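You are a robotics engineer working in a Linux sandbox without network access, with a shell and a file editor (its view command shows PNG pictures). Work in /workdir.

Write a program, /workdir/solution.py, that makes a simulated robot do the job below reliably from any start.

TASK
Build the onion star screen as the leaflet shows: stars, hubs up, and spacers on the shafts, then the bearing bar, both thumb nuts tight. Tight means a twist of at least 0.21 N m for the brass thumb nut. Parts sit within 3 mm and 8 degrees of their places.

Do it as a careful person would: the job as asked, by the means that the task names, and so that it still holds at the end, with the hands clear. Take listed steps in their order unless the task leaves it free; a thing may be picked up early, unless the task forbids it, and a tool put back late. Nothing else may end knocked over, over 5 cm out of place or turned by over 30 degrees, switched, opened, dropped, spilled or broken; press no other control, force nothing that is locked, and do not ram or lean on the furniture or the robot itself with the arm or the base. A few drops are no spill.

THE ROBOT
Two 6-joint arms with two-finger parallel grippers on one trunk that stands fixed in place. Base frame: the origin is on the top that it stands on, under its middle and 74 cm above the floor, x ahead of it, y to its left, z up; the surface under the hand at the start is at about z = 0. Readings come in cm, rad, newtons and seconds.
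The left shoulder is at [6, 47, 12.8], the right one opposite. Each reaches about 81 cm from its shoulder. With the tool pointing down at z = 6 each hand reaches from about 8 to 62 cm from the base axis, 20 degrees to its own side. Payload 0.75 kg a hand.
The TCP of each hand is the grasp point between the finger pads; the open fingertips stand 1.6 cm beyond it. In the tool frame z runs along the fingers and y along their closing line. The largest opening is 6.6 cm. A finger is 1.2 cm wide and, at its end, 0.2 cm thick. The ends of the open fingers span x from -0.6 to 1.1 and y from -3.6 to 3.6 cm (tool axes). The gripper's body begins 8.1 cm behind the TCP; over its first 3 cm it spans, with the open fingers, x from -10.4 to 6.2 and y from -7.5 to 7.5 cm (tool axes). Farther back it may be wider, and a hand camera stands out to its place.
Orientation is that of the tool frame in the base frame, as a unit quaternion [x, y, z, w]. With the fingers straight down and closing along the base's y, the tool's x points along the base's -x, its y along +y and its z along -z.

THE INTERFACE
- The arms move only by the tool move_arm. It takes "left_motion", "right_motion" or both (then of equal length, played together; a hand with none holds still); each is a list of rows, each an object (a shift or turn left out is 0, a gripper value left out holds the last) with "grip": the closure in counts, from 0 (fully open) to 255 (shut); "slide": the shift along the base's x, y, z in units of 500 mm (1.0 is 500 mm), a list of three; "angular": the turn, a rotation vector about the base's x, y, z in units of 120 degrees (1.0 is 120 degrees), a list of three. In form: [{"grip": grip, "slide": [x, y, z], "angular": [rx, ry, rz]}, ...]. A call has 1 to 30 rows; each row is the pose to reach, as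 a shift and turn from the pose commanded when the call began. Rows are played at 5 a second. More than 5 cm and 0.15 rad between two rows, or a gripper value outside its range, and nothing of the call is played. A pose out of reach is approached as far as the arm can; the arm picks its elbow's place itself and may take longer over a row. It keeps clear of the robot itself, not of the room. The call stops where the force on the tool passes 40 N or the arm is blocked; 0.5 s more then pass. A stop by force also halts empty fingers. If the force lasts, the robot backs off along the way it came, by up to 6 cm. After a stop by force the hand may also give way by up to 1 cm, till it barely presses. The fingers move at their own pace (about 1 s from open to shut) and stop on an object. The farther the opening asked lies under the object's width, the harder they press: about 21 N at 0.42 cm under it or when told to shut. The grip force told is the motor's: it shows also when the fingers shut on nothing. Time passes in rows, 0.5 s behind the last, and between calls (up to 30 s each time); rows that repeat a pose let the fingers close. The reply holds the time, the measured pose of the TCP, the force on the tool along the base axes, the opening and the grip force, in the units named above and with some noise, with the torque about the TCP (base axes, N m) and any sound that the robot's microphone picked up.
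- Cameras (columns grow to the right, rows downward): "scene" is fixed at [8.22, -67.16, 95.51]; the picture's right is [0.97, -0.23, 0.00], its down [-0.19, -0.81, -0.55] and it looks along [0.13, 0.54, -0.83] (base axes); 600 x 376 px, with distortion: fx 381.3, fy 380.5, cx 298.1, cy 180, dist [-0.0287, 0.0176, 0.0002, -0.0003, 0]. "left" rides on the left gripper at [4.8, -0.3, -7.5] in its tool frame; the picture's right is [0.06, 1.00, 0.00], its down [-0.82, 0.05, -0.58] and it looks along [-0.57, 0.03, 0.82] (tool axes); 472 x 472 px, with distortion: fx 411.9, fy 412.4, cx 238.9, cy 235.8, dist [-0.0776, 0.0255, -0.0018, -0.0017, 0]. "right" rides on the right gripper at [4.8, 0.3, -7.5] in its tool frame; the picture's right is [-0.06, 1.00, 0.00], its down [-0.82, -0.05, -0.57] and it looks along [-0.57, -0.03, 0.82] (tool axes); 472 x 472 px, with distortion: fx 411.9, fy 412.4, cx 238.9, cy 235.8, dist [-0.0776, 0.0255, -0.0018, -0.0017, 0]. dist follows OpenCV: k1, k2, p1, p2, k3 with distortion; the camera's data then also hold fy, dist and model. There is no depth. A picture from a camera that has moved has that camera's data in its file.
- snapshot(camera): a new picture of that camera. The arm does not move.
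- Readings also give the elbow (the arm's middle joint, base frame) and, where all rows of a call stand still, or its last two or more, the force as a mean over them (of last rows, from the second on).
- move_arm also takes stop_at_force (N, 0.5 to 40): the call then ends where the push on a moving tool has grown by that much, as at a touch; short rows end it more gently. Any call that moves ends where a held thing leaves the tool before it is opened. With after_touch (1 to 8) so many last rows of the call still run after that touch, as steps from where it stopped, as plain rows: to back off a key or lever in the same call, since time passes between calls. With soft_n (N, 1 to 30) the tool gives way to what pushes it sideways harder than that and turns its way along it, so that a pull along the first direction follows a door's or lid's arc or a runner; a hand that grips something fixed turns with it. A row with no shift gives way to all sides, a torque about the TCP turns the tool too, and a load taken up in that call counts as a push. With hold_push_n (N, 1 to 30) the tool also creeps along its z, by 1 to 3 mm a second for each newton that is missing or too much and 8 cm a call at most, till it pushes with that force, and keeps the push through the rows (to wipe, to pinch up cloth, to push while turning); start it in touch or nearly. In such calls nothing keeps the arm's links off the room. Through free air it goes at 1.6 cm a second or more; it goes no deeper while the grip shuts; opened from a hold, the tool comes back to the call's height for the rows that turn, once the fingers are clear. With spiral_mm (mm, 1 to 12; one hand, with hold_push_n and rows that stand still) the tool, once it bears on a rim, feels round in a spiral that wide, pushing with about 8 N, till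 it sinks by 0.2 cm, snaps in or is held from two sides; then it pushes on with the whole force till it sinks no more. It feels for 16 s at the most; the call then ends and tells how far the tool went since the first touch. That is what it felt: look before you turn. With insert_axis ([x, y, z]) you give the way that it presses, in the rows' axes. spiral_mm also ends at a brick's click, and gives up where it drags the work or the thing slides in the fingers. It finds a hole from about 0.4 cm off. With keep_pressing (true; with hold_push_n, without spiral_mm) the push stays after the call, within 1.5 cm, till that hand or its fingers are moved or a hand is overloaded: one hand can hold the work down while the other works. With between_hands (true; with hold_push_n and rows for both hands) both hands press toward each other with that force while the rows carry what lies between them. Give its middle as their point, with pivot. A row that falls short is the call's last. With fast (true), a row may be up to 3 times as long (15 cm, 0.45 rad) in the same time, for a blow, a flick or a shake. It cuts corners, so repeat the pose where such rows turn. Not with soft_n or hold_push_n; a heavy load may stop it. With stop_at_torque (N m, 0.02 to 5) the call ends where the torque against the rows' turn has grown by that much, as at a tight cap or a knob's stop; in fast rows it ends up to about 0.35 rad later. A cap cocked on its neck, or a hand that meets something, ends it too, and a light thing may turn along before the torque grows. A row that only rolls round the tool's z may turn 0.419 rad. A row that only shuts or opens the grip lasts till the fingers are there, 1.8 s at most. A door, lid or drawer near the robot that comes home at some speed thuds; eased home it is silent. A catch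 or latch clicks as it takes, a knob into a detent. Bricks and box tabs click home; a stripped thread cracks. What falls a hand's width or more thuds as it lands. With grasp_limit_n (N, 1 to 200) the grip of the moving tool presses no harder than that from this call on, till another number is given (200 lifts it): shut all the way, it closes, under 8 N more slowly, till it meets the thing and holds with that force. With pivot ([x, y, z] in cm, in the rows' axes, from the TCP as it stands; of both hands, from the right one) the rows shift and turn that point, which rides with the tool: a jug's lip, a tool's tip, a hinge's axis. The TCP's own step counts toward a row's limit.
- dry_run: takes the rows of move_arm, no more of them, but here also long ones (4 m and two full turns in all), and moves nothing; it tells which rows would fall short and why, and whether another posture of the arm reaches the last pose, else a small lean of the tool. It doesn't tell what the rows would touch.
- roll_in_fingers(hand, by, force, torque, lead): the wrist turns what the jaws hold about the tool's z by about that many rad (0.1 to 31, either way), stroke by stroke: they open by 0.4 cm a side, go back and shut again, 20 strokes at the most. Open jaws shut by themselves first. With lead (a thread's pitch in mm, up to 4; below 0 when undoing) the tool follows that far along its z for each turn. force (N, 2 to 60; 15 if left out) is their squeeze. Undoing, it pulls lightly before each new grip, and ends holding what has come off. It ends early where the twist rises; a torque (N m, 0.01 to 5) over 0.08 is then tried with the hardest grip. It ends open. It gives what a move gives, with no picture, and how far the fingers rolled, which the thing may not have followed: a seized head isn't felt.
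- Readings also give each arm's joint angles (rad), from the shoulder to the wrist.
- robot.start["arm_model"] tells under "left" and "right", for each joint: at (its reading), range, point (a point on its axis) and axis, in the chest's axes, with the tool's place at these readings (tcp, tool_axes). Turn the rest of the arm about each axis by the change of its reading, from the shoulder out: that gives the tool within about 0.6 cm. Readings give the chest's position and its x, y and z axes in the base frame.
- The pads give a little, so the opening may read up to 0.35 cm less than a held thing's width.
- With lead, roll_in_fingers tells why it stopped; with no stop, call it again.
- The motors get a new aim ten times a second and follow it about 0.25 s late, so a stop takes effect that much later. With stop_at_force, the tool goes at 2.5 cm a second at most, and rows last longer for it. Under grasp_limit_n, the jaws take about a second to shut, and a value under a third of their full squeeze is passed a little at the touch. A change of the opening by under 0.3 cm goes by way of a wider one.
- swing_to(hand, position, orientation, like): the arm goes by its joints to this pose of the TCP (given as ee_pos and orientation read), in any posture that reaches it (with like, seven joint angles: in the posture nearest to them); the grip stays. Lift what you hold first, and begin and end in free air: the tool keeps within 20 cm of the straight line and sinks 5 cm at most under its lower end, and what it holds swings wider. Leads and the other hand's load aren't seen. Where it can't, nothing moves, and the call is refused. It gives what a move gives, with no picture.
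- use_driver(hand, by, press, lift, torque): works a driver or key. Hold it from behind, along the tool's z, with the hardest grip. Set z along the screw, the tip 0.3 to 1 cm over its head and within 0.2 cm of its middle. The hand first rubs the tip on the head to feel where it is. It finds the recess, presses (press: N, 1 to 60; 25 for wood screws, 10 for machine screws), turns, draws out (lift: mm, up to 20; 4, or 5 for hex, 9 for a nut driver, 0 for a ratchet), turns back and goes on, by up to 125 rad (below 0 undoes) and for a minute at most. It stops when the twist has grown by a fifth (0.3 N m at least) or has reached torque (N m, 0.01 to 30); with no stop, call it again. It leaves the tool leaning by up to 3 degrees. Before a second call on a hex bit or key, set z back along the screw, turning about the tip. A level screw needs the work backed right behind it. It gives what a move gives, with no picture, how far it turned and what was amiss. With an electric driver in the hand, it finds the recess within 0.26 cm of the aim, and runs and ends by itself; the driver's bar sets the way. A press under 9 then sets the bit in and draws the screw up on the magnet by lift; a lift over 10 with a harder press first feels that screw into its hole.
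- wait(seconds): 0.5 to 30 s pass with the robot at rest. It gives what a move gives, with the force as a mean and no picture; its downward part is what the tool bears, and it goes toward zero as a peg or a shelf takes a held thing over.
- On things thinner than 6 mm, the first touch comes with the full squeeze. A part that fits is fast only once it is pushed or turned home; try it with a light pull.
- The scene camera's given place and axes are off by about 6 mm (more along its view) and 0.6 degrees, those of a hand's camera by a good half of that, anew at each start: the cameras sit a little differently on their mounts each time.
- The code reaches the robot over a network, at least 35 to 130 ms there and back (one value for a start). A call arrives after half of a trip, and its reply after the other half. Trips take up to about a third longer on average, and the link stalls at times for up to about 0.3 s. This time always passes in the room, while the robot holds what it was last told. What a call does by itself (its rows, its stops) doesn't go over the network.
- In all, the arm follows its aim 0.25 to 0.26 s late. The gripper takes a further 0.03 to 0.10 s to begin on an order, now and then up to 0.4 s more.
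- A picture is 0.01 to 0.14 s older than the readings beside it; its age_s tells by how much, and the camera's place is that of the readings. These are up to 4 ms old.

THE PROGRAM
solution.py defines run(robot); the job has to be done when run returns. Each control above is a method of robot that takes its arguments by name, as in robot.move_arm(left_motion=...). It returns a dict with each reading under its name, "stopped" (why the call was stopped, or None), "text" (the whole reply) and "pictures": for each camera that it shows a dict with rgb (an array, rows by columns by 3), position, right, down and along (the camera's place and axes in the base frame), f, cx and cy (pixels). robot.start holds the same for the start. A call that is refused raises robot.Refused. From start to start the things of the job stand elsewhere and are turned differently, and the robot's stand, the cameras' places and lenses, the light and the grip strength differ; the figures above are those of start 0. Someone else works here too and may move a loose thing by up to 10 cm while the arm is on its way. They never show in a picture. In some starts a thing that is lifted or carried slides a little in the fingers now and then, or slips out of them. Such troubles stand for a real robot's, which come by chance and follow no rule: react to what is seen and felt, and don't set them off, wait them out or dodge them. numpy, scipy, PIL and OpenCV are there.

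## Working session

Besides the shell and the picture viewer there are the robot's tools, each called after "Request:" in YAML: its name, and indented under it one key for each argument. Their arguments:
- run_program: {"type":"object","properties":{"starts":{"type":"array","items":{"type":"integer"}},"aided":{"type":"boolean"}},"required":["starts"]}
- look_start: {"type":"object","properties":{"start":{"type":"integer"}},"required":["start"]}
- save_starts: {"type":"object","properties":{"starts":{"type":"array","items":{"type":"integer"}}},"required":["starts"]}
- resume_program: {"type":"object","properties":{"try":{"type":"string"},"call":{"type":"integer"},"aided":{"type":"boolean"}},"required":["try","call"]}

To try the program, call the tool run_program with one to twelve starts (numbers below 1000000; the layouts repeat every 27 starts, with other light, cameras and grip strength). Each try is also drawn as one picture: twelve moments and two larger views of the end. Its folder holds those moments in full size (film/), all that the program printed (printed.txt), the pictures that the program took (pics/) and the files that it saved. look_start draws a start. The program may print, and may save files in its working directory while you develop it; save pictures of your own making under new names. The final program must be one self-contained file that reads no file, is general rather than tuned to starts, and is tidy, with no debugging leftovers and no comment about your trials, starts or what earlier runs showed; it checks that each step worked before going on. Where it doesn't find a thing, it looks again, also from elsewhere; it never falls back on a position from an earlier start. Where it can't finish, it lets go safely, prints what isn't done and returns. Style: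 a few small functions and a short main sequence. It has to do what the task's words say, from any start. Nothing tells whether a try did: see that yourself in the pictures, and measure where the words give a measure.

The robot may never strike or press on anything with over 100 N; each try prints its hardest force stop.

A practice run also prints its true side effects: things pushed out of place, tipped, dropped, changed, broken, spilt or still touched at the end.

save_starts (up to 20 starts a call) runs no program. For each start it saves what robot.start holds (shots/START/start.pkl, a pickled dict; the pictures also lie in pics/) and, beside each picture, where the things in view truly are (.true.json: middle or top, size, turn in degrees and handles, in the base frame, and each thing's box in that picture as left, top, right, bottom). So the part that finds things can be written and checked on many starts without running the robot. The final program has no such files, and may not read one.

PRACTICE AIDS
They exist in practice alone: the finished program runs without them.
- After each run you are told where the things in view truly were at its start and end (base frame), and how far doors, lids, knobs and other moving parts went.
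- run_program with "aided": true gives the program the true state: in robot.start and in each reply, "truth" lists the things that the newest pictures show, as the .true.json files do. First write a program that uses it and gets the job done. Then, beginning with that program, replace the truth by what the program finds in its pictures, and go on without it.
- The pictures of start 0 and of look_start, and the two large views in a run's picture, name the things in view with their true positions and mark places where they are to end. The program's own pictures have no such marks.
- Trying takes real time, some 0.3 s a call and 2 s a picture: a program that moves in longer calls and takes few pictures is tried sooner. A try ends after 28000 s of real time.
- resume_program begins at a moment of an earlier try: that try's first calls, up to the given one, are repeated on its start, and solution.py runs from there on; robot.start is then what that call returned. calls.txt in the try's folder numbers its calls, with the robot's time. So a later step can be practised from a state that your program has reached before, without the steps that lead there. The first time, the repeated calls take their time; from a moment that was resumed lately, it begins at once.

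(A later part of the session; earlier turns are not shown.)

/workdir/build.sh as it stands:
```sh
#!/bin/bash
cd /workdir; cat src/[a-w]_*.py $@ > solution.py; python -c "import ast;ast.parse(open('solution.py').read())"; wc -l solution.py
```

```bash
cd /workdir && cat src/f_cal.py src/g_world.py src/h_plan.py
```

```text
# ---------------------------------------------------------------- calibration on the empty frame

CALIBRATION_EYES = [(26, 12, 34, 60), (22, 2, 32, 150), (16, 20, 32, 150), (37, 29, 27, 120),
                    (25, 36, 27, 0), (34, 10, 32, -30), (16, 14, 32, -30), (24, 18, 27, 60)]
ERROR_SPREAD = np.r_[[0.015, 0.01, 0.01, 0.05, 0.05, 0.05], [0.003] * 6, [0.4] * 3, [0.007] * 3]
MIDDLE = shift(31, 0, 0)


def sight_frame(view, known):
    if known is not None:
        return view.fit(frame_shape, known, [0.3] * 3 + [0.01] * 3, (4, 3, 2, 2))
    found = spots(view, "frame", frame_stencil, raised(MIDDLE, 1), 28, np.arange(-21, 22, 3) * DEG)
    guess = raised(found[0][1], -1) if found else MIDDLE
    return view.fit(base_shape, guess, [2] * 3 + [0.06] * 3, (24, 16, 10, 6, 4, 3))


def table_colour(views):
    """The table fills most of the pictures and is less yellow than the wood, the leaflet and the walls."""
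    pixels = np.vstack([view.picture["rgb"][view.open > 0][::20] for view in views]) + 1.0
    yellow = (pixels[:, 0] + pixels[:, 1]) / pixels[:, 2]
    return np.median(pixels[yellow <= np.percentile(yellow, 60)], 0)


def adjust(arms, frame, sightings):
    """The arms' errors and the frame's pose that explain best where the cameras saw the frame."""
    def misfit(values):
        for arm, errors in zip(arms, values[3:].reshape(2, -1)):
            arm.errors = errors * ERROR_SPREAD
        misses = [values[3:]]
        for arm, reading, seen, weight in sightings:
            miss = weight @ to_twist(inv(arm.pose(reading) @ arm.mount() @ seen) @ shift(*values[:2]) @ turn_z(values[2]))
            misses.append(miss / (1 + miss @ miss / 25) ** 0.3)
        return np.concatenate(misses)

    start = np.r_[frame[:2, 3], yaw_of(frame), np.ravel([arm.errors / ERROR_SPREAD for arm in arms])]
    values = least_squares(misfit, start, ftol=1e-4).x
    return shift(*values[:2]) @ turn_z(values[2]), norm(misfit(values)[36:].reshape(-1, 6), axis=1)


def calibrate(arms, shots):
    """Set the arms' errors from pairs of arm and view. Gives the frame's pose, or None if too few views agree."""
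    for arm in arms:
        arm.white = table_colour([view for owner, view in shots if owner is arm])
    frame = None
    for _ in range(3):
        sightings = []
        for arm, shot in shots:
            view = arm.view(shot.picture, shot.reading, shot.width)
            fit = sight_frame(view, frame)
            if fit.support > 0.55:
                doubt = inv(fit.information + 1e-3 * np.eye(6)) + np.diag(np.square([0.02, 0.02, 0.03] + [0.001] * 3))
                sightings.append((arm, view.reading, inv(view.camera) @ fit.pose, inv(np.linalg.cholesky(doubt))))
            SUP.append([fit.support] * 2)  # DEBUG
        frame, misses = adjust(arms, MIDDLE if frame is None else frame, sightings)
    print('cal', frame[:2, 3].round(2), round(yaw_of(frame) / DEG, 2), 'misses', np.sort(misses)[[len(misses) // 2, -3, -2, -1]].round(1), len(misses))  # DEBUG
    agreeing = [sighting[0] for sighting, miss in zip(sightings, misses) if miss < 6]
    return frame if all(agreeing.count(arm) >= 6 for arm in arms) else None
SUP = []  # DEBUG


# ---------------------------------------------------------------- what stands where

MAP_CORNER = np.array([-20.0, -70.0, 0.0])
MAP = MAP_CORNER + CELL * np.stack(np.mgrid[:500, :700, :1], -1)[:, :, 0]
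WALL_X, WALL_Y = 74.0, 58.5
MARGINS = (2.0, 1.0, 0.4)


class Bench:
    """The frame, the leaflet, the loose parts and the parts that are already fitted."""

    def __init__(self, arms, frame, leaflet):
        self.arms, self.frame, self.leaflet = arms, frame, leaflet
        self.loose, self.fitted, self.rests = [], [], []
        self.fixed = np.where((MAP[..., 0] > WALL_X) | (abs(MAP[..., 1]) > WALL_Y), 99.0, 0.0)
        x, y, _ = np.moveaxis(apply(inv(leaflet), MAP), -1, 0)
        self.fixed += (x > 0) * (abs(y) < LEAFLET[0, 1]) * (0.4 + x * LEAFLET[0, 2] / LEAFLET[0, 0])
        raise_disc(self.fixed, np.eye(4), 5.0, 99)
        for arm in arms:
            raise_disc(self.fixed, shift(*arm.shoulder[:2]), 11.3, 8.2)
            raise_disc(self.fixed, shift(*arm.shoulder[:2]), 6.5, 17.0)
        raise_box(self.fixed, frame, BASE_CORNERS[1], 1.35)
        raise_box(self.fixed, frame, (1.3, 16.0), 0.8)
        for y in SHAFTS + POSTS:
            raise_disc(self.fixed, frame @ shift(y=y), 0.8, POST_TOP)
            raise_disc(self.fixed, frame @ shift(y=y), 0.5, SHAFT_TOP if y in SHAFTS else STUD_TOP)

    def relief(self, without=None, also=()):
        heights = self.fixed.copy()
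        for rest in self.rests:
            raise_box(heights, rest, (3.3, 0.7), REST_HEIGHT)
        for part in self.loose + self.fitted + list(also):
            if part is without:
                continue
            if part.kind is BAR:
                raise_box(heights, part.pose, (2.0, 13.5), BAR_HEIGHT)
            else:
                raise_disc(heights, part.pose, 1.5, part.kind.height)
            if part.kind.stencil is star_stencil:
                raise_disc(heights, part.pose, 4.1, 1.15)
        return Relief(heights)

    def missing(self):
        return [kind for kind in KIT if sum(part.kind is kind for part in self.loose + self.fitted) < KIT[kind]]

    def notice(self, part):
        """Take in a sighting of a loose part, unless it is on the frame or known better already."""
        if (abs((inv(self.frame) @ part.pose)[:2, 3]) < BASE_CORNERS[1]).all():
            return
        same = [other for other in self.loose if other.kind is part.kind and (part.kind is BAR or other.distance(part.pose) < 2.5)]
        self.loose = [other for other in self.loose if other not in same] + [max([part] + same, key=lambda p: p.support)]

    def search(self, view, kinds):
        middle = view.camera @ shift(z=-view.camera[2, 3] / view.camera[2, 2])
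        view.cover(LEAFLET, self.leaflet)
        parts = [part for kind in kinds for part in find_standing(view, kind, middle, 0.75 * view.camera[2, 3] + 3)]
        for part in parts:
            self.notice(part)
        return [part for part in parts if part in self.loose]


def near(pose, radius):
    low, high = (((pose[:2, 3] + k * radius - MAP_CORNER[:2]) / CELL).clip(0).astype(int) for k in (-1, 1))
    return np.s_[low[0]:high[0] + 2, low[1]:high[1] + 2]


def raise_disc(heights, pose, radius, top):
    area = near(pose, radius)
    inside = norm((MAP[area] - pose[:3, 3])[..., :2], axis=-1) < radius
    heights[area] = np.maximum(heights[area], inside * (pose[2, 3] + top))


def raise_box(heights, pose, half, top):
    area = near(pose, norm(half))
    inside = (abs(apply(turn_z(-yaw_of(pose)), MAP[area] - pose[:3, 3])[..., :2]) < half).all(-1)
    heights[area] = np.maximum(heights[area], inside * (pose[2, 3] + top))


class Relief:
    """The height of the obstacles over the table, with each of them widened by each of the margins."""

    def __init__(self, heights):
        self.widened = {margin: cv2.dilate(heights.astype(np.float32),
                                           (norm(grid_of(margin), axis=-1) < margin + 0.01).astype(np.uint8))
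                        for margin in MARGINS}

    def overlap(self, body, pose, margin):
        """How far a body must be raised from the pose to be free; below 0, how far it can sink."""
        points = apply(pose, body)
        cells = ((points - MAP_CORNER)[:, :2] / CELL).round().astype(int).clip(0, np.array(MAP.shape[:2]) - 1)
        return (self.widened[margin][cells[:, 0], cells[:, 1]] - points[:, 2]).max()

    def route(self, arm, pose, body):
        """Poses that lead the arm to the pose, over whatever stands in the way."""
        start, end = arm.goal, inverse(arm.shoulder, pose)
        sweep = norm(apply(pose, body) - apply(arm.pose(), body), axis=1).max() + 8 * abs(end - start)[5]
        legs = int(sweep / 4) + 2
        share = np.linspace(0, 1, 6 * legs + 1)[:, None]
        for margin, tuck in itertools.product(MARGINS, (0, 0.25, 0.5, -0.3)):
            joints = start + share * (end - start) + tuck * np.sin(np.pi * share) * [0, -0.7, 1, 0, -0.5, 0]
            poses = [forward(arm.shoulder, q) for q in joints]
            lifts = [max(0.0, self.overlap(body, between, margin) + 0.6 * margin) for between in poses]
            lifts = ndimage.maximum_filter1d(lifts, 13)[::6]
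            lifts = np.minimum(np.maximum.accumulate(lifts), np.maximum.accumulate(lifts[::-1])[::-1])
            way = [raised(between, lift) for between, lift in zip(poses[::6], lifts)]
            if lifts.max() < 20 and all(arm.reaches(between, -0.04) for between in way):
                return way + way[-1:] + [pose]
        return None


# ---------------------------------------------------------------- choosing how to take a part

FINGERTIPS = shift(0.27, 0, 1.6)
HOVER = 2.5
ROOM_TO_GRASP, ROOM_TO_RELEASE = 1.2, 0.8


@dataclass
class Seat:
    """Where a part is to go, and how far above that it must be held to get there."""
    kind: Kind
    pose: np.ndarray
    entry: float
    on_frame: bool = True


@dataclass
class Plan:
    cost: float
    arm: Arm
    part: Part
    hold: np.ndarray
    seat: Seat

    @property
    def grasp(self):
        return self.part.pose @ self.hold


def hold_of(heading, tilt, height):
    """The tool's pose in the part's frame."""
    return shift(z=height + 0.6 * abs(np.sin(tilt))) @ pointing(heading, tilt) @ inv(FINGERTIPS)


def strain(arm, pose, rise):
    """A cost for working between a pose and one above it; infinite if the arm can't."""
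    if not (arm.reaches(pose, 0.08) and arm.reaches(raised(pose, rise), 0.08)):
        return np.inf
    q = inverse(arm.shoulder, raised(pose, rise))
    failures = sum(norm(to_twist(inv(pose) @ other) * [1, 1, 0.5, 10, 10, 10]) < 5 for other in arm.shunned)
    return 1.5 * q[3] ** 2 + 0.3 * q[5] ** 2 + 6 * max(0, 0.9 - q[2]) + 3 * failures


def crowding(relief, body, pose):
    return sum(cost for margin, cost in zip(MARGINS, (0.5, 2.0, np.inf)) if relief.overlap(body, pose, margin) > 0)


def placing(arm, relief, seat, hold):
    """The cheapest of the alike turns of a part on its seat: the cost and the part's pose."""
    body, options = hand_body(seat.kind.width + ROOM_TO_RELEASE), []
    for turn in np.arange(0, 2 * np.pi - 0.01, seat.kind.period):
        pose = seat.pose @ turn_z(turn)
        cost = strain(arm, pose @ hold, seat.entry + 1.6)
        if cost < np.inf and seat.on_frame and seat.kind.height == HUB_HEIGHT:
            fall = max(0.0, relief.overlap(body, pose @ hold, MARGINS[-1]) + 0.5)
            cost += 0.5 * fall if pose[2, 3] + fall < HEX_TOP - 1.2 else np.inf
        elif cost < np.inf:
            cost += crowding(relief, body, pose @ hold)
        options.append((cost, pose))
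    return min(options, key=lambda option: option[0])


def plan_transfer(arm, relief, part, seat):
    """The best way for an arm to take a part and put it on a seat, or None."""
    kind, best = part.kind, None
    headings = (-90, 90) if kind is BAR else range(0, 360, 10)
    tilts = (0,) if kind is NUT and seat.on_frame else (15, 20, 25, 8, 32, 0, 40, -10, 50, -20)
    for height, tilt in itertools.product(kind.grip_heights, tilts):
        basic = ((tilt - tilts[0]) / 15) ** 2 + 2 * (height - kind.grip_heights[0])
        for heading in headings if best is None or basic < best.cost else ():
            hold = hold_of(heading * DEG, tilt * DEG, height)
            cost, limit = basic + strain(arm, part.pose @ hold, HOVER + 2), best.cost if best else np.inf
            if cost < limit:
                cost += crowding(relief, hand_body(kind.width + ROOM_TO_GRASP), part.pose @ hold)
            if cost < limit:
                cost += placing(arm, relief, seat, hold)[0]
            if cost < limit:
                best = Plan(cost, arm, part, hold, seat)
    return best


def cheapest(plans):
    return min(filter(None, plans), key=lambda plan: plan.cost, default=None)


def free_places(bench, part):
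    """Places on the table with room all round for a part, the roomiest first."""
    taken = bench.relief(part).widened[MARGINS[-1]] > 0
    room = ndimage.distance_transform_edt(~taken) * CELL - (4.2 if part.kind.stencil is star_stencil else 1.5)
    cells = sorted(zip(*np.nonzero(room[::10, ::10] > 1.2)), key=lambda cell: -room[::10, ::10][cell])
    places = []
    for place in (MAP[::10, ::10][cell] for cell in cells):
        if 10 < place[0] < 48 and abs(place[1]) < 36 and all(norm(place - other) > 6 for other in places):
            places.append(place)
    return [shift(*place) for place in places]


def plan_by_way_of_table(bench, part, seat, later=()):
    """A plan that puts the part down at a place from which one of the arms can fit it well."""
    now, then, plans = bench.relief(part), bench.relief(part, later), []
    for place in free_places(bench, part):
        first = cheapest(plan_transfer(arm, now, part, Seat(part.kind, place, 1.5, False)) for arm in bench.arms)
        second = first and cheapest(plan_transfer(arm, then, Part(part.kind, place), seat) for arm in bench.arms)
        if second:
            first.cost += 2 * second.cost
            plans.append(first)
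            if second.cost < 3.5:
                break
    return cheapest(plans)


def viewpoints(arm, relief, target, distance, heading):
    """Tool poses from which the camera sees the target, the best first."""
    options = []
    for pitch, turn in itertools.product((25, 10, 40, -10, 52, 62), (0, -25, 25, -50, 50, -90, 90)):
        bearing = heading + turn * DEG
        eye = target + apply(turn_z(bearing) @ turn_y(-pitch * DEG), distance * UP)
        pose = aiming(eye, target, bearing)
        cost = strain(arm, pose, 0) + abs(pitch - 25) / 20 + abs(turn) / 60
        if cost < np.inf and relief.overlap(hand_body(WIDE_OPEN), pose, MARGINS[1]) < -1:
            hidden = relief.overlap(np.linspace(target, eye, 30)[3:], np.eye(4), MARGINS[1]) > 0
            options.append((cost + 4 * hidden, pose))
    return [pose for _, pose in sorted(options, key=lambda option: option[0])]
```

```bash
cd /workdir && cat src/i_look.py src/j_carry.py src/k_fit.py
```

```text
# ---------------------------------------------------------------- looking around

SURVEY = [((20, 14, 36), (14, 8), 80), ((20, 28, 36), (15, 26), 60), ((29, 30, 38), (33, 28), 40),
          ((36, 18, 34), (48, 8), 40), ((38, 25, 34), (56, 21), 15), ((44, 42, 34), (54, 43), 0), ((28, 45, 38), (30, 46), 0)]


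def parking(arm):
    return shift(28, 42 * arm.sign, 24) @ pointing(0)


def round_of(arm):
    """The poses from which an arm looks at the frame, then at its half of the table."""
    mirror = np.array([1, arm.sign, 1])
    looks = [(eye[:3], (31, 2, 3), eye[3]) for eye in CALIBRATION_EYES] + [(eye, (*at, 0), turn) for eye, at, turn in SURVEY]
    return [aiming(mirror * eye, mirror * target, -arm.sign * turn * DEG) for eye, target, turn in looks]


def survey(arms):
    """Calibrate both arms on the frame and find everything on the table."""
    for arm in arms:
        arm.move(parking(arm), opening=WIDE_OPEN)
    shots, overviews = [], []
    for arm in arms:
        for number, pose in enumerate(round_of(arm)):
            arm.rebase()
            arm.move(pose)
            (shots if number < len(CALIBRATION_EYES) else overviews).append((arm, arm.look()))
        arm.move(parking(arm))
    frame = calibrate(arms, shots)
    for arm in arms:
        arm.rebase()
    if frame is None:
        raise Trouble("the frame wasn't found")
    views = [arm.view(view.picture, view.reading, view.width) for arm, view in overviews + shots]
    bench = Bench(arms, frame, find_leaflet([view for view in views[:len(overviews)] if 33 < view.camera[0, 3] < 41]))
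    for view in views:
        if view.camera[2, 2] < -0.75:
            bench.search(view, KIT)
    bench.rests = [part.pose @ shift(0, y, -REST_HEIGHT) for part in bench.loose if part.kind is BAR for y in (-8.5, 8.5)]
    dbg('leaflet', brief(bench.leaflet), 'found', [sum(p.kind is k for p in bench.loose) for k in KIT])  # DEBUG
    return bench


def travel(bench, arm, goals, body=None):
    """Go to the first of the goals that can be got to. Without a body, the hand goes open and empty."""
    relief, opening = bench.relief(), WIDE_OPEN if body is None else None
    way = next(filter(None, (relief.route(arm, goal, hand_body(opening) if opening else body) for goal in goals)), None)
    if way is None:
        raise Trouble("there is no free way for the arm")
    if not arm.move(*way, opening=opening):
        raise Trouble("the arm was stopped on its way")
    arm.rebase()


def park(bench, but=None):
    for arm in bench.arms:
        if arm is not but and norm((arm.pose() - parking(arm))[:3, 3]) > 5:
            travel(bench, arm, [parking(arm)])


def look_at(bench, arm, target, distance, heading):
    relief = bench.relief()
    park(bench, but=arm)
    travel(bench, arm, (pose for farther in (0, 6, 12)
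                        for pose in viewpoints(arm, relief, target, distance + farther, heading)[:5]))
    return arm.look()


def seek(bench, arm):
    """Look for missing parts: first round where the hand is, then all over the table."""
    place, heading = arm.pose()[:3, 3] * [1, 1, 0], yaw_of(arm.pose())
    looks = [(arm, viewpoints(arm, bench.relief(), place, 32, heading + turn * DEG)[:5]) for turn in (0, 80, -80)]
    looks += [(other, [pose]) for other in sorted(bench.arms, key=lambda other: other is not arm) for pose in round_of(other)]
    for other, goals in looks:
        if bench.missing():
            with suppress(Trouble):
                park(bench, but=other)
                travel(bench, other, goals)
                found = bench.search(other.look(), bench.missing())
                for p in found: SHOW(p.kind, p.pose)  # DEBUG
                dbg('seek', other.side, [p.pose[:3, 3].round(1).tolist() for p in found], 'missing', len(bench.missing()))  # DEBUG


# ---------------------------------------------------------------- taking and carrying a part

def inspect(bench, arm, part, heading):
    """Look at a loose part and its neighbours from close by. Gives the part as it stands now."""
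    view = look_at(bench, arm, part.pose[:3, 3] + part.kind.height * UP, 24 if part.kind is BAR else 17, heading)
    bench.loose.remove(part)
    for other in bench.search(view, KIT):
        if other.kind is part.kind and other.distance(part.pose) < 2.5:
            SHOW(part.kind, other.pose)  # DEBUG
            dbg('inspect', brief(other.pose), 'moved', (other.pose - part.pose)[:3, 3], other.support)  # DEBUG
            return other
    raise Trouble(f"the {part.kind.name} isn't where it was")


def approach(bench, plan):
    """Bring the open fingers over a plan's part. Gives the plan as it stands after looking closely."""
    arm, kind = plan.arm, plan.part.kind
    part = inspect(bench, arm, plan.part, yaw_of(plan.grasp))
    plan = plan_transfer(arm, bench.relief(part), part, plan.seat)
    if plan is None:
        raise Trouble(f"the {kind.name} can't be taken as planned")
    dbg('plan', arm.side, plan.cost, 'heading', yaw_of(plan.grasp) / DEG, 'tilt', 180 - lean_of(plan.hold) / DEG)  # DEBUG
    arm.grip(kind.width + ROOM_TO_GRASP)
    travel(bench, arm, [raised(plan.grasp, HOVER + 0.6)], hand_body(kind.width + ROOM_TO_GRASP))
    arm.settle(raised(plan.grasp, HOVER - 0.6), 0.2)
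    fit = fit_part(arm.look(), kind, part.pose, [0.3] * 3 + [0.004, 0.004, 0.05])
    SHOW(kind, fit.pose)  # DEBUG
    dbg('pre', brief(inv(part.pose) @ fit.pose), fit.support)  # DEBUG
    if fit.support < 0.6 or part.distance(fit.pose) > 0.5:
        bench.loose.remove(part)
        raise Trouble(f"the {kind.name} has moved")
    part.pose = fit.pose
    return plan


def pick(bench, plan):
    """Take a plan's part off the table. Gives the tool's pose in the part's frame."""
    arm = plan.arm
    if not arm.move(raised(plan.grasp, 1.2), plan.grasp, stride=0.7):
        arm.move(raised(plan.grasp, HOVER))
        raise Trouble(f"the fingers don't get down to the {plan.part.kind.name}")
    dbg('down', (arm.pose() - plan.grasp)[:3, 3], arm.force)  # DEBUG
    arm.grip(0)
    hold = inv(plan.part.pose) @ arm.pose()
    bench.loose.remove(plan.part)
    arm.move(raised(plan.grasp, HOVER + 0.5), stride=1.0)
    return measure_hold(arm, plan.part.kind, hold)


def measure_hold(arm, kind, hold):
    """How the part really sits in the fingers."""
    view = arm.look()
    tool = arm.pose(view.reading)
    fit = fit_part(view, kind, tool @ inv(hold), [0.3] * 3 + [0.05, 0.05, 0.1])
    SHOW(kind, fit.pose)  # DEBUG
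    dbg('hold', brief(turn_z(-yaw_of(hold)) @ hold @ inv(tool) @ fit.pose @ turn_z(yaw_of(hold))), 'sup', fit.support, 'w', arm.width, arm.reply[arm.side + '_grasp_force'])  # DEBUG
    if not arm.holding:
        raise Trouble(f"the {kind.name} isn't in the fingers")
    if fit.support < 0.55:
        raise Trouble(f"the {kind.name} sits askew in the fingers")
    return inv(fit.pose) @ tool


def load_of(kind, hold):
    """Points on the hand and on the part in it, in the tool frame."""
    x, y = (2.0, 13.5) if kind is BAR else (4.2, 4.2) if kind.stencil is star_stencil else (1.5, 1.5)
    points = block((-x, x), (-y, y), (0, 0), 0.5)
    return np.vstack([hand_body(kind.width), apply(inv(hold), points[norm(points, axis=1) < y + 0.2])])


def bring(bench, arm, seat, hold):
    """Carry the part to just above its seat. Gives the part's pose on the seat, and the hold as it is then."""
    holes = [(0, y, 0) for y in (POSTS if seat.kind is BAR else (-1, 1))]
    for attempt in range(4):
        cost, pose = placing(arm, bench.relief(), seat, hold)
        if cost == np.inf:
            raise Trouble(f"the {seat.kind.name} sits askew in the fingers")
        travel(bench, arm, [raised(pose @ hold, seat.entry + 1.4)], load_of(seat.kind, hold))
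        hold = measure_hold(arm, seat.kind, hold)
        arm.settle(raised(pose @ hold, seat.entry + 0.4), 0.1 if seat.kind in (BAR, NUT) else 0.15, apply(inv(hold), holes))
        before, hold = hold, measure_hold(arm, seat.kind, hold)
        if abs(apply(before @ inv(hold), holes) - holes).max() < 0.08:
            break
    return pose, hold


def let_go(arm, kind, rise):
    arm.grip(kind.width + ROOM_TO_RELEASE)
    arm.move(raised(arm.aim(), rise), stride=2.0)


def set_down(bench, arm, kind, grasp, hold):
    """Put the held part on the table, with the tool at the pose of the grasp."""
    travel(bench, arm, [raised(grasp, HOVER)], load_of(kind, hold))
    arm.settle(raised(grasp, 1.3), 0.25)
    arm.move(grasp, stride=0.4, stop_at_force=8)
    let_go(arm, kind, HOVER + 0.5)
    bench.loose.append(Part(kind, grasp @ inv(hold), 0.0))


# ---------------------------------------------------------------- fitting a part

THREAD_PITCH = 0.125
TIGHT = 0.3


def height_of(arm, hold):
    return (arm.pose() @ inv(hold))[2, 3]


def lower(arm, pose, hold, heights, enough, wiggle):
    """Lower the held part from height to height, wiggling it where it catches before it is low enough."""
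    caught = arm.force[2] + 5
    for height in heights:
        level = raised(pose, height - pose[2, 3])
        free = arm.move(level @ hold, stride=0.5, stop_at_force=20)
        dbg('sink', height, brief(inv(level) @ arm.pose() @ inv(hold)), arm.force, caught - 5)  # DEBUG
        if free and arm.force[2] > caught and height_of(arm, hold) > enough:
            free = arm.move(*[level @ nudge @ hold for nudge in wiggle for _ in range(2)], level @ hold)
            dbg('WIGGLED', height, brief(inv(level) @ arm.pose() @ inv(hold)), arm.force); arm.look()  # DEBUG
        if not free or arm.force[2] > caught + 2:
            break
    return height_of(arm, hold) < enough


def put_over(bench, arm, seat, hold, heights, enough, wiggle):
    """Bring the held part over its shaft or studs and down, at least to the height that is enough."""
    for _ in range(3):
        pose, hold = bring(bench, arm, seat, hold)
        if lower(arm, pose, hold, heights, enough, wiggle) or not arm.holding:
            return pose, hold
        arm.move(raised(pose @ hold, seat.entry + 1.5), stride=1.0)
    raise Trouble(f"the {seat.kind.name} doesn't go on")


def circling(radius, turn=0.0):
    return [shift(radius * np.cos(k), radius * np.sin(k)) @ turn_z(turn * np.sin(2.3 * k)) for k in range(13)]


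def check_seat(bench, arm, kind, pose):
    """Whether a part shows at its place on the frame."""
    def shape(eye):
        edges = kind.outline(eye)
        on_frame = np.c_[apply(inv(bench.frame) @ pose, edges[:, :3]), np.arange(len(edges))]
        return edges[unhidden(on_frame, apply(inv(bench.frame) @ pose, eye), UPRIGHTS)[:, 3].astype(int)]

    for heading in (20, 60, 140):
        view = look_at(bench, arm, pose[:3, 3] + kind.height * UP, 28 - pose[2, 3] / 2, -arm.sign * heading * DEG)
        fit = view.fit(shape, pose, [0.1, 0.1, 0.15, 0.01, 0.01, 0.07], (5, 3, 2))
        SHOW(kind, fit.pose)  # DEBUG
        dbg('seated', brief(inv(pose) @ fit.pose), fit.support)  # DEBUG
        if fit.support > 0.5 and abs(fit.pose[2, 3] - pose[2, 3]) < 0.45:
            return True
    return False


def slide_on(bench, arm, seat, hold):
    """Lower a star or spacer over its shaft as far as the hand can follow it."""
    twisting = [turn_z(turn * DEG) for turn in (5, 10, 15, 5, -5, -10, -15)]
    pose, hold = put_over(bench, arm, seat, hold, [SHAFT_TOP - 0.7, HEX_TOP - 0.4, HEX_TOP - 1.1], HEX_TOP - 0.3, twisting)
    fall = max(0.0, bench.relief().overlap(hand_body(seat.kind.width + ROOM_TO_RELEASE), pose @ hold, MARGINS[-1]) + 0.5)
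    dbg('fall', fall, 'heading', yaw_of(pose @ hold) / DEG)  # DEBUG
    lowest = pose[2, 3] + fall
    lower(arm, pose, hold, np.linspace(HEX_TOP - 1.1, lowest, int((HEX_TOP - lowest) / 4) + 2)[1:], lowest + 0.5, circling(0.1))
    let_go(arm, seat.kind, STUD_TOP + 0.5 - height_of(arm, hold))
    return pose


def lay_on(bench, arm, seat, hold):
    """Lower the bar over the studs and the shafts' ends."""
    pose, hold = put_over(bench, arm, seat, hold, np.linspace(STUD_TOP - 0.5, POST_TOP - 0.1, 4), SHAFT_TOP - 0.4,
                          circling(0.15, 0.6 * DEG))
    let_go(arm, BAR, 4.0)
    return pose


def roll(arm, angle, step, **options):
    """Turn the hand clockwise about the fingertips."""
    tips = arm.aim() @ FINGERTIPS
    angles = np.linspace(0, angle, int(abs(angle) / step) + 2)[1:]
    return arm.play([inverse(arm.shoulder, tips @ turn_z(turn) @ inv(FINGERTIPS)) for turn in angles], **{"way": SLACK} | options)


def regrip(arm, seat, height, wrist):
    """Let go of the nut, roll the wrist back and grip again. Gives how high the nut stands above its seat."""
    arm.grip(NUT.width + 1.6, way=SLACK)
    roll(arm, wrist - arm.goal[5], 0.4, fast=True)
    fit = fit_part(arm.look(), NUT, raised(seat.pose, height), [0.15, 0.15, 0.3, 0.02, 0.02, 0.3])
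    SHOW(NUT, fit.pose)  # DEBUG
    if fit.support < 0.55 or norm((fit.pose - seat.pose)[:2, 3]) > 0.5:
        raise Trouble("the thumb nut isn't on its stud")
    arm.settle(shift(*fit.pose[:3, 3]) @ hold_of(yaw_of(arm.aim()), 0, 0.35), 0.15)
    arm.grip(0, way=SLACK)
    dbg('nut', brief(inv(seat.pose) @ fit.pose), fit.support, 'w', arm.width)  # DEBUG
    return fit.pose[2, 3] - seat.pose[2, 3]


def twist(arm, angle, torque):
    """Turn the held nut by up to the angle. True if its twist rose to the torque."""
    return not roll(arm, angle, 0.14 if angle > 1 else 0.06, stop_at_torque=torque) and "torque" in arm.reply["stopped"]


def screw_on(bench, arm, seat, hold):
    """Set a nut on its stud, run it down and tighten it."""
    _, hold = put_over(bench, arm, seat, hold, [STUD_TOP - 0.3, STUD_TOP - 0.6], STUD_TOP - 0.22, circling(0.15))
    arm.move(raised(arm.aim(), -0.1))
    roll(arm, 2.5 - arm.goal[5], 0.14, way=arm.way, stop_at_torque=0.15)
    dbg('start', height_of(arm, hold), arm.force)  # DEBUG
    height = height_of(arm, hold) - seat.pose[2, 3]
    for _ in range(16):
        height = regrip(arm, seat, height, -2.0)
        if twist(arm, 4.0, 0.15) and height < 0.25 or height < -0.1:
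            break
    CHECK(bench, 'seated nut')  # DEBUG
    firm = 0
    for stroke in range(16):
        height = regrip(arm, seat, height, arm.goal[5] - 0.05 if firm else 0.3 * (stroke % 3) - 0.5)
        firm = firm + 1 if twist(arm, 0.35, TIGHT) else 0
        if firm == 2 and height < 0.25:
            let_go(arm, NUT, 3.0)
            return seat.pose
    raise Trouble("the thumb nut doesn't get tight")
```

```bash
cd /workdir && cat src/l_main.py src/w_debug.py; cat dev.py; cat resume.py; cat ed.py
```

```text
# ---------------------------------------------------------------- the job

def seats_of(frame):
    """The leaflet's steps: five layers of stars and spacers, the bar, the nuts."""
    seats = []
    for layer in range(5):
        z = COLLAR_TOP + layer * HUB_HEIGHT
        row = ((SPACER, 0), (SPACER, 2), (GREEN_STAR, 1)) if layer % 2 else ((SPACER, 1), (ORANGE_STAR, 0), (ORANGE_STAR, 2))
        seats += [Seat(kind, frame @ shift(0, SHAFTS[shaft], z), SHAFT_TOP - z) for kind, shaft in row]
    seats.append(Seat(BAR, raised(frame, POST_TOP), STUD_TOP - POST_TOP))
    return seats + [Seat(NUT, frame @ shift(0, y, POST_TOP + BAR_HEIGHT), STUD_TOP - POST_TOP - BAR_HEIGHT) for y in POSTS]


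def choose(bench, seat):
    """A plan for the seat. Parts close to the frame go first, and each side's parts go to that side."""
    def rank(part):
        x, y, _ = (inv(bench.frame) @ part.pose)[:3, 3]
        side = np.sign(round((inv(bench.frame) @ seat.pose)[1, 3]))
        return (-side * y if side else abs(y)) - 100 * (part.kind is SPACER and np.hypot(x, max(0, abs(y) - 7)) < 10)

    parts = sorted((part for part in bench.loose if part.kind is seat.kind), key=rank)
    for part in parts:
        relief = bench.relief(part)
        plan = cheapest(plan_transfer(arm, relief, part, seat) for arm in bench.arms)
        if plan and plan.cost < 8:
            return plan
    for plan in filter(None, (plan_by_way_of_table(bench, part, seat) for part in parts)):
        return plan
    raise Trouble(f"no {seat.kind.name} can be reached")


def carry_out(bench, plan):
    """Take a plan's part to its seat. If that fails with the part still in the hand, it is put back."""
    plan = approach(bench, plan)
    arm, seat, kind = plan.arm, plan.seat, plan.seat.kind
    try:
        hold = pick(bench, plan)
        if not seat.on_frame:
            return set_down(bench, arm, kind, placing(arm, bench.relief(), seat, hold)[1] @ hold, hold)
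        pose = {BAR: lay_on, NUT: screw_on}.get(kind, slide_on)(bench, arm, seat, hold)
    except Trouble:
        if arm.holding:
            set_down(bench, arm, kind, raised(plan.grasp, 0.2), plan.hold)
        raise
    bench.fitted.append(Part(kind, pose))
    if kind is not NUT and not check_seat(bench, arm, kind, pose):
        raise SystemError('not seated')  # DEBUG


def fill(bench, seat):
    """Get a part onto the seat, trying again after any trouble."""
    arm = bench.arms[0]
    for _ in range(6):
        try:
            seek(bench, arm)
            plan = choose(bench, seat)
            arm = plan.arm
            print('==', seat.kind.name, brief(inv(bench.frame) @ seat.pose)[1:3].round(1), 'from', plan.part.pose[:2, 3].round(1), '' if plan.seat.on_frame else 'VIA %s' % plan.seat.pose[:2, 3], 't', max(a.reply['time'] for a in bench.arms))  # DEBUG
            CHECK(bench, seat.kind.name)  # DEBUG
            carry_out(bench, plan)
            if plan.seat is seat:
                return
        except Trouble as trouble:
            print(f"Trying again: {trouble}.")
            arm.shunned.append(arm.pose())
            CHECK(bench, 'trouble')  # DEBUG
            if 'reached' in str(trouble): break  # DEBUG
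    raise Trouble(f"a {seat.kind.name} couldn't be fitted")


def work(robot):
    bench = RESTORE(robot) if RESUME[0] else survey([Arm(robot, "left"), Arm(robot, "right")])
    for seat in seats_of(bench.frame)[len(bench.fitted):]:
        fill(bench, seat)
    park(bench)
    print('ALL DONE')  # DEBUG
import builtins  # DEBUG
CALLS, CHECKS, RESUME, TEXT = [0], [], [None], []  # DEBUG
TRUTH = [[]]  # DEBUG
def print(*a):  # DEBUG
    TEXT.append(' '.join(map(str, a)))  # DEBUG
class Counting:  # DEBUG
    def __init__(s, r): s.r, s.start, s.Refused = r, r.start, r.Refused  # DEBUG
    def __getattr__(s, n):  # DEBUG
        def g(**k):  # DEBUG
            reply = getattr(s.r, n)(**k); CALLS[0] += 1; TRUTH[0] = reply.get('truth', []); return reply  # DEBUG
        return g  # DEBUG
def SHOW(kind, pose):  # DEBUG
    if LOG: LOG[-1].setdefault('show', []).append((kind.name, pose))  # DEBUG
def CHECK(bench, name, **extra):  # DEBUG
    pack = lambda parts: [dict(vars(p), kind=p.kind.name) for p in parts]  # DEBUG
    CHECKS.append(pickle.loads(pickle.dumps(dict(name=name, call=CALLS[0], extra=extra, arms=[{k: v for k, v in vars(a).items() if k not in ('robot', 'reply')} for a in bench.arms], bench={k: pack(v) if k in ('loose', 'fitted') else v for k, v in vars(bench).items() if k not in ('arms', 'fixed')}))))  # DEBUG
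    print('CHECK', len(CHECKS) - 1, name, 'call', CALLS[0])  # DEBUG
def RESTORE(robot, c=None):  # DEBUG
    c, arms = c or RESUME[0], []  # DEBUG
    for state in c['arms']: a = Arm.__new__(Arm); vars(a).update(dict(shunned=[], asked=state['reading'][:3, :3]) | state, robot=robot, reply=robot.start); arms.append(a)  # DEBUG
    bench, kinds = Bench(arms, c['bench']['frame'], c['bench']['leaflet']), {k.name: k for k in KIT}  # DEBUG
    vars(bench).update({k: [Part(**dict(p, kind=kinds[p['kind']])) for p in v] if k in ('loose', 'fitted') else v for k, v in c['bench'].items()})  # DEBUG
    CALLS[0] = c['call']  # DEBUG
    if 'left_ee_pos' in robot.start: [a.note(robot.start) for a in arms]  # DEBUG
    return bench  # DEBUG
def run(robot):  # DEBUG
    import traceback  # DEBUG
    try:  # DEBUG
        work(Counting(robot))  # DEBUG
    except Exception:  # DEBUG
        print(traceback.format_exc())  # DEBUG
    for l in LOG: l['picture'] = {k: v for k, v in l['picture'].items() if k != 'rgb'} | {'png': cv2.imencode('.png', l['picture']['rgb'])[1]}  # DEBUG
    pickle.dump((robot.start, LOG, CHECKS, MOVES), open('log.pkl', 'wb'))  # DEBUG
    open('log.txt', 'w').write('\n'.join(TEXT))  # DEBUG
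    builtins.print('\n'.join([t[-300:] for t in TEXT if t.startswith(('Try', 'Trace', 'ALL', 'KEY', 'Not'))])[-900:])  # DEBUG
import pickle,sys,glob,json,time,os
for _f in sorted(glob.glob('/workdir/src/[a-w]_*.py')): exec(compile(open(_f).read(),_f,'exec'))
del print
np.set_printoptions(precision=3,suppress=True,linewidth=180)
SH={'left':np.array([6,47,12.8]),'right':np.array([6,-47,12.8])}
MOUNT0={'left':from_twist([4.766,-0.3368,-7.4207,-0.4899,-0.4615,1.4601]),'right':from_twist([4.767,0.3308,-7.6369,-0.4693,-0.4979,1.5748])}
OFF={'left':np.array([.023,-.004,-.001,-.048,.023,-.055]),'right':np.array([-.025,-.007,.012,.068,-.007,-.057])}
DM={'left':[.082,.008,.196,.003,-.005,-.004],'right':[-.198,-.44,.28,-.002,0,.001]}
def camT(c):
    M=shift(*c['position']);M[:3,:3]=Rotation.from_matrix(np.c_[c['right'],c['down'],c['along']]).as_matrix();return M
def truecam(c,s): return forward(SH[s],inverse(SH[s],camT(c)@inv(MOUNT0[s]))+OFF[s])@MOUNT0[s]@from_twist(DM[s])
def grid(ims,cols):
    ims=list(ims)
    while len(ims)%cols: ims.append(np.zeros_like(ims[0]))
    return np.vstack([np.hstack(ims[i:i+cols]) for i in range(0,len(ims),cols)])
def overlay(v,items,sc=1,crop=None,text='',gain=1):
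    im=cv2.resize((v.picture['rgb']*float(gain)).clip(0,255).astype(np.uint8),None,fx=sc,fy=sc,interpolation=cv2.INTER_CUBIC if sc>=1 else cv2.INTER_AREA)
    cs,_=cv2.findContours(cv2.resize(v.open,None,fx=sc,fy=sc),cv2.RETR_LIST,cv2.CHAIN_APPROX_SIMPLE);cv2.drawContours(im,cs,-1,(0,0,255),1)
    for k,(shape,pose) in enumerate(items):
        for u in v.project(shape((inv(pose)@v.camera)[:3,3])[:,:3],pose):
            if (abs(u)<2000).all(): cv2.circle(im,tuple(np.round(((u+.5)*sc-.5)*8).astype(int)),5,[(255,0,255),(0,255,255),(255,255,0)][k%3],-1,cv2.LINE_AA,3)
    if crop:
        u=(v.project(np.array([0,0,1.]),items[0][1])-crop/2).clip(0,472-crop).astype(int)*sc;u=u.astype(int);n=int(crop*sc);im=im[u[1]:u[1]+n,u[0]:u[0]+n]
    im=im[::-1,::-1,::-1].copy();cv2.putText(im,text,(3,14),0,.45,(0,255,255),1);return im
class RB: pass
def load(d):
    RB.start,L=pickle.load(open(d+'/log.pkl','rb'))[:2];A={s:Arm(RB,s) for s in SH};F,C=pickle.load(open(d+'/cal.pkl','rb'))
    for s,a in A.items(): a.errors,a.white=C[s]
    V=[]
    for l in L: v=A[l['side']].view(l['picture'],l['reading'],l['width']);v.l=l;V.append(v)
    return F,A,V
def truth(k):
    th={}
    for f in glob.glob(f'/workdir/shots/{k%27}/pics/*.true.json'):
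        for t in json.load(open(f))['things']: th[tuple(t['centre'])]=t
    return list(th.values())
KINDS={k.name:k for k in KIT}
def views(d):
    if not os.path.isdir(d): d='/workdir/runs/%03d_start%s'%(int(d.split('_')[0]),d.split('_')[1])
    L=pickle.load(open(d+'/log.pkl','rb'))[1];RB.start=pickle.load(open('/workdir/shots/0/start.pkl','rb'));A={s:Arm(RB,s) for s in SH}
    class VV:
        log=L;arms=A
        def __len__(s): return len(L)
        def __getitem__(s,i):
            l=L[i];a=A[l['side']];a.errors,a.white=[(m['errors'],m['white']) for m in L if m['side']==l['side']][-1];a.given_mount=l['given'];p=dict(l['picture'])
            if 'rgb' not in p: p['rgb']=cv2.imdecode(p['png'],1)
            v=a.view(p,l['reading'],l['width']);v.l=l;v.arm=a;v.tool=a.pose(v.reading);return v
    return VV()
def state(d,i):
    d='/workdir/runs/%03d_start%s'%(int(d.split('_')[0]),d.split('_')[1])
    class R: start={}
    return RESTORE(R,pickle.load(open(d+'/log.pkl','rb'))[2][i])
# resume.py run_start check [extra files]: builds solution.py that starts from a checkpoint
import pickle,sys,os,base64,zlib,glob
r,s=sys.argv[1].split('_');d=glob.glob('/workdir/runs/%03d_start%s'%(int(r),s))[0]
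C=pickle.load(open(d+'/checks.pkl','rb')) if os.path.exists(d+'/checks.pkl') else pickle.load(open(d+'/log.pkl','rb'))[2]
c=C[int(sys.argv[2])]
open('/tmp/res.py','w').write('import base64,zlib\nRESUME[0]=pickle.loads(zlib.decompress(base64.b64decode(%r)))\n'%base64.b64encode(zlib.compress(pickle.dumps(c))))
os.system('./build.sh /tmp/res.py '+' '.join(sys.argv[3:]));print(os.path.basename(d),'call',c['call'],c['name'])
def rep(f,*pairs):
    f='/workdir/src/'+f if '/' not in f else f;s=open(f).read()
    for a,b in zip(pairs[::2],pairs[1::2]):
        assert s.count(a)==1,(f,s.count(a),a);s=s.replace(a,b)
    open(f,'w').write(s)
```

```bash
cd /workdir && ./build.sh && git status 2>/dev/null | head -3; mkdir -p bak && cp -r src bak/src_0700 && cat t10.py src/x_drop.py sv.py && export OMP_NUM_THREADS=1 && python t10.py 27_13 27_15 27_16 2>&1 | cut -c1-220 | head -60
```

```text
1344 solution.py
from dev import *
ims=[]
for d in sys.argv[1:]:
    V=views(d);D=pickle.load(open('runs/0%s_start%s/drops.pkl'%tuple(d.split('_')),'rb'))
    for name,at,T,a,b in D:
        old=[t['centre'] for l in V.log[:a] for t in l['truth']]
        new={tuple(t['centre']):t for t in T if name.split()[-1] in t['name'] and min(norm(np.subtract(t['centre'],old),axis=1))>.15}
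        print(d,a+1,name[:6],at.round(0),[(t['centre'],t.get('tilt')) for t in new.values()][-1:])
def work(robot):
    bench = survey([Arm(robot, "left"), Arm(robot, "right")])
    seats=seats_of(bench.frame);rng=np.random.default_rng(int(abs(bench.frame[0,3])*1e4));N=int(rng.choice([2,5,8]))
    for seat in seats[:N]: fill(bench, seat)
    out=[]
    for seat in seats[N:]:
        try:
            plan=approach(bench,choose(bench,seat));arm=plan.arm;kind=seat.kind;hold=pick(bench,plan)
            if plan.seat is not seat: seat=Seat(kind,seats[-1 if arm.sign>0 else -2].pose,seat.entry)
            pose=placing(arm,bench.relief(),seat,hold)[1];goal=raised(pose@hold,seat.entry+1.4)
            way=bench.relief().route(arm,goal,load_of(kind,hold))
            if way is None: arm.grip(6);raise Trouble('no way')
            path=arm.line(way,2.6);path+=path[-1:]*3;k=int(rng.uniform(.3,1)*(len(path)-3))
            n=[0];orig=arm.robot
            class Dropper:
                def move_arm(s,**kw):
                    for r in kw[arm.side+'_motion']:
                        n[0]+=1
                        if n[0]>k: r['grip']=60
                    return orig.move_arm(**kw)
            arm.robot=Dropper();arm.play(path[:k+4]);arm.robot=orig
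            at=(forward(arm.shoulder,path[k])@inv(hold))[:3,3];arm.rebase();h=yaw_of(arm.pose());T=[];first=len(LOG)
            for turn in (0,70,-70):
                with suppress(Trouble): look_at(bench,arm,at*[1,1,0]+[0,0,2],30,h+turn*DEG);T+=TRUTH[0]
            out.append((kind.name,at,T,first,len(LOG)));print('DROP',kind.name,at.round(1),k,len(path),first);CHECK(bench,'drop')
        except Trouble as t: print('trouble',t)
        pickle.dump(out,open('drops.pkl','wb'))
# sv.py cols scale run_start n n n-m [run_start n ...]   (n as printed in [n])
from dev import *
ims=[]
for a in sys.argv[3:]:
    if '_' in a: V=views(a);name=a;continue
    r=list(map(int,a.split('-')))
    for n in range(r[0],min(r[-1],len(V))+1):
        v=V[n-1];ims.append(overlay(v,[(KINDS[k].shape,p) for k,p in v.l.get('show',[])],float(sys.argv[2]),text='%s %d %s %s'%(name,n,v.l['side'],v.l['tag'])))
cv2.imwrite('view/a.png',grid(ims,int(sys.argv[1])))
27_13 82 orange [33.  5. 16.] [([32.5, 4.9, 7.3], 0)]
27_13 88 spacer [ 39. -10.  13.] [([38.4, -10.7, 1.9], 32)]
27_13 94 spacer [33.  5. 17.] [([22.9, -6.3, 1.1], 180)]
27_13 100 green  [33. -1. 16.] [([53.3, -11.1, 2.4], 145)]
27_13 106 spacer [39.  2. 11.] [([40.1, 2.3, 1.1], 0)]
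27_13 112 orange [33. -6. 16.] [([32.5, -6.9, 9.4], 0)]
27_13 118 orange [33.  5. 18.] [([32.5, 4.7, 13.4], 7)]
27_13 124 bearin [43. 10. 11.] [([43.8, 10.4, 0.4], 0)]
27_13 130 thumb  [ 34. -14.  17.] []
27_13 136 thumb  [ 45. -22.   8.] [([45.2, -23.9, 0.8], 0)]
27_15 88 orange [32. -0. 17.] [([27.9, 9.1, 1.2], 174)]
27_15 94 spacer [ 32. -12.  17.] [([18.7, -16.8, 1.1], 180)]
27_15 100 spacer [32. -0. 16.] [([43.7, 2.8, 1.1], 0)]
27_15 106 green  [ 36. -25.  16.] [([20.3, -42.6, 1.1], 0)]
27_15 112 spacer [42. -0. 13.] [([39.1, 0.2, 1.5], 90)]
27_15 118 orange [ 32. -12.  17.] [([26.4, -5.7, 1.2], 174)]
27_15 124 orange [32. -0. 16.] [([32.5, -0.1, 7.3], 0)]
27_15 130 bearin [39.  0. 13.] [([43.3, 2.4, 0.4], 0)]
27_15 136 thumb  [ 32. -18.  17.] []
27_15 142 thumb  [ 49. -24.  11.] []
27_16 48 spacer [32. -2. 16.] [([32.5, -1.9, 5.1], 0)]
27_16 54 spacer [35. 12. 16.] [([35.4, 6.9, 2.5], 0)]
27_16 60 green  [29.  5. 17.] [([23.9, 7.1, 1.8], 10)]
27_16 66 spacer [39.  2. 12.] [([39.1, -1.5, 1.1], 0)]
27_16 72 orange [ 37. -21.   9.] [([37.1, -22.6, 1.1], 0)]
27_16 78 orange [16. 19.  8.] [([16.1, 19.6, 1.1], 0)]
27_16 84 spacer [32. -2. 16.] [([32.5, -1.9, 7.3], 0)]
27_16 90 spacer [32. 10. 17.] [([23.3, -1.8, 1.5], 90)]
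27_16 96 green  [37. -8. 18.] [([38.1, -12.8, 1.3], 170)]
27_16 102 spacer [32.  4. 17.] [([10.6, 9.7, 1.1], 0)]
27_16 108 orange [ 21. -12.  10.] [([20.1, -12.9, 1.1], 0)]
27_16 114 orange [32. 12. 18.] [([31.6, 12.3, 4.4], 124)]
27_16 120 bearin [43. 16. 10.] [([44.6, 19.3, 1.8], 6)]
27_16 126 thumb  [ 36. -12.  14.] []
```

```bash
cd /workdir && export OMP_NUM_THREADS=1 && python sv.py 4 0.7 27_13 88 100 118 130 27_15 88 112 136 142 27_16 54 114 120 126
```

```text
(no output)
```

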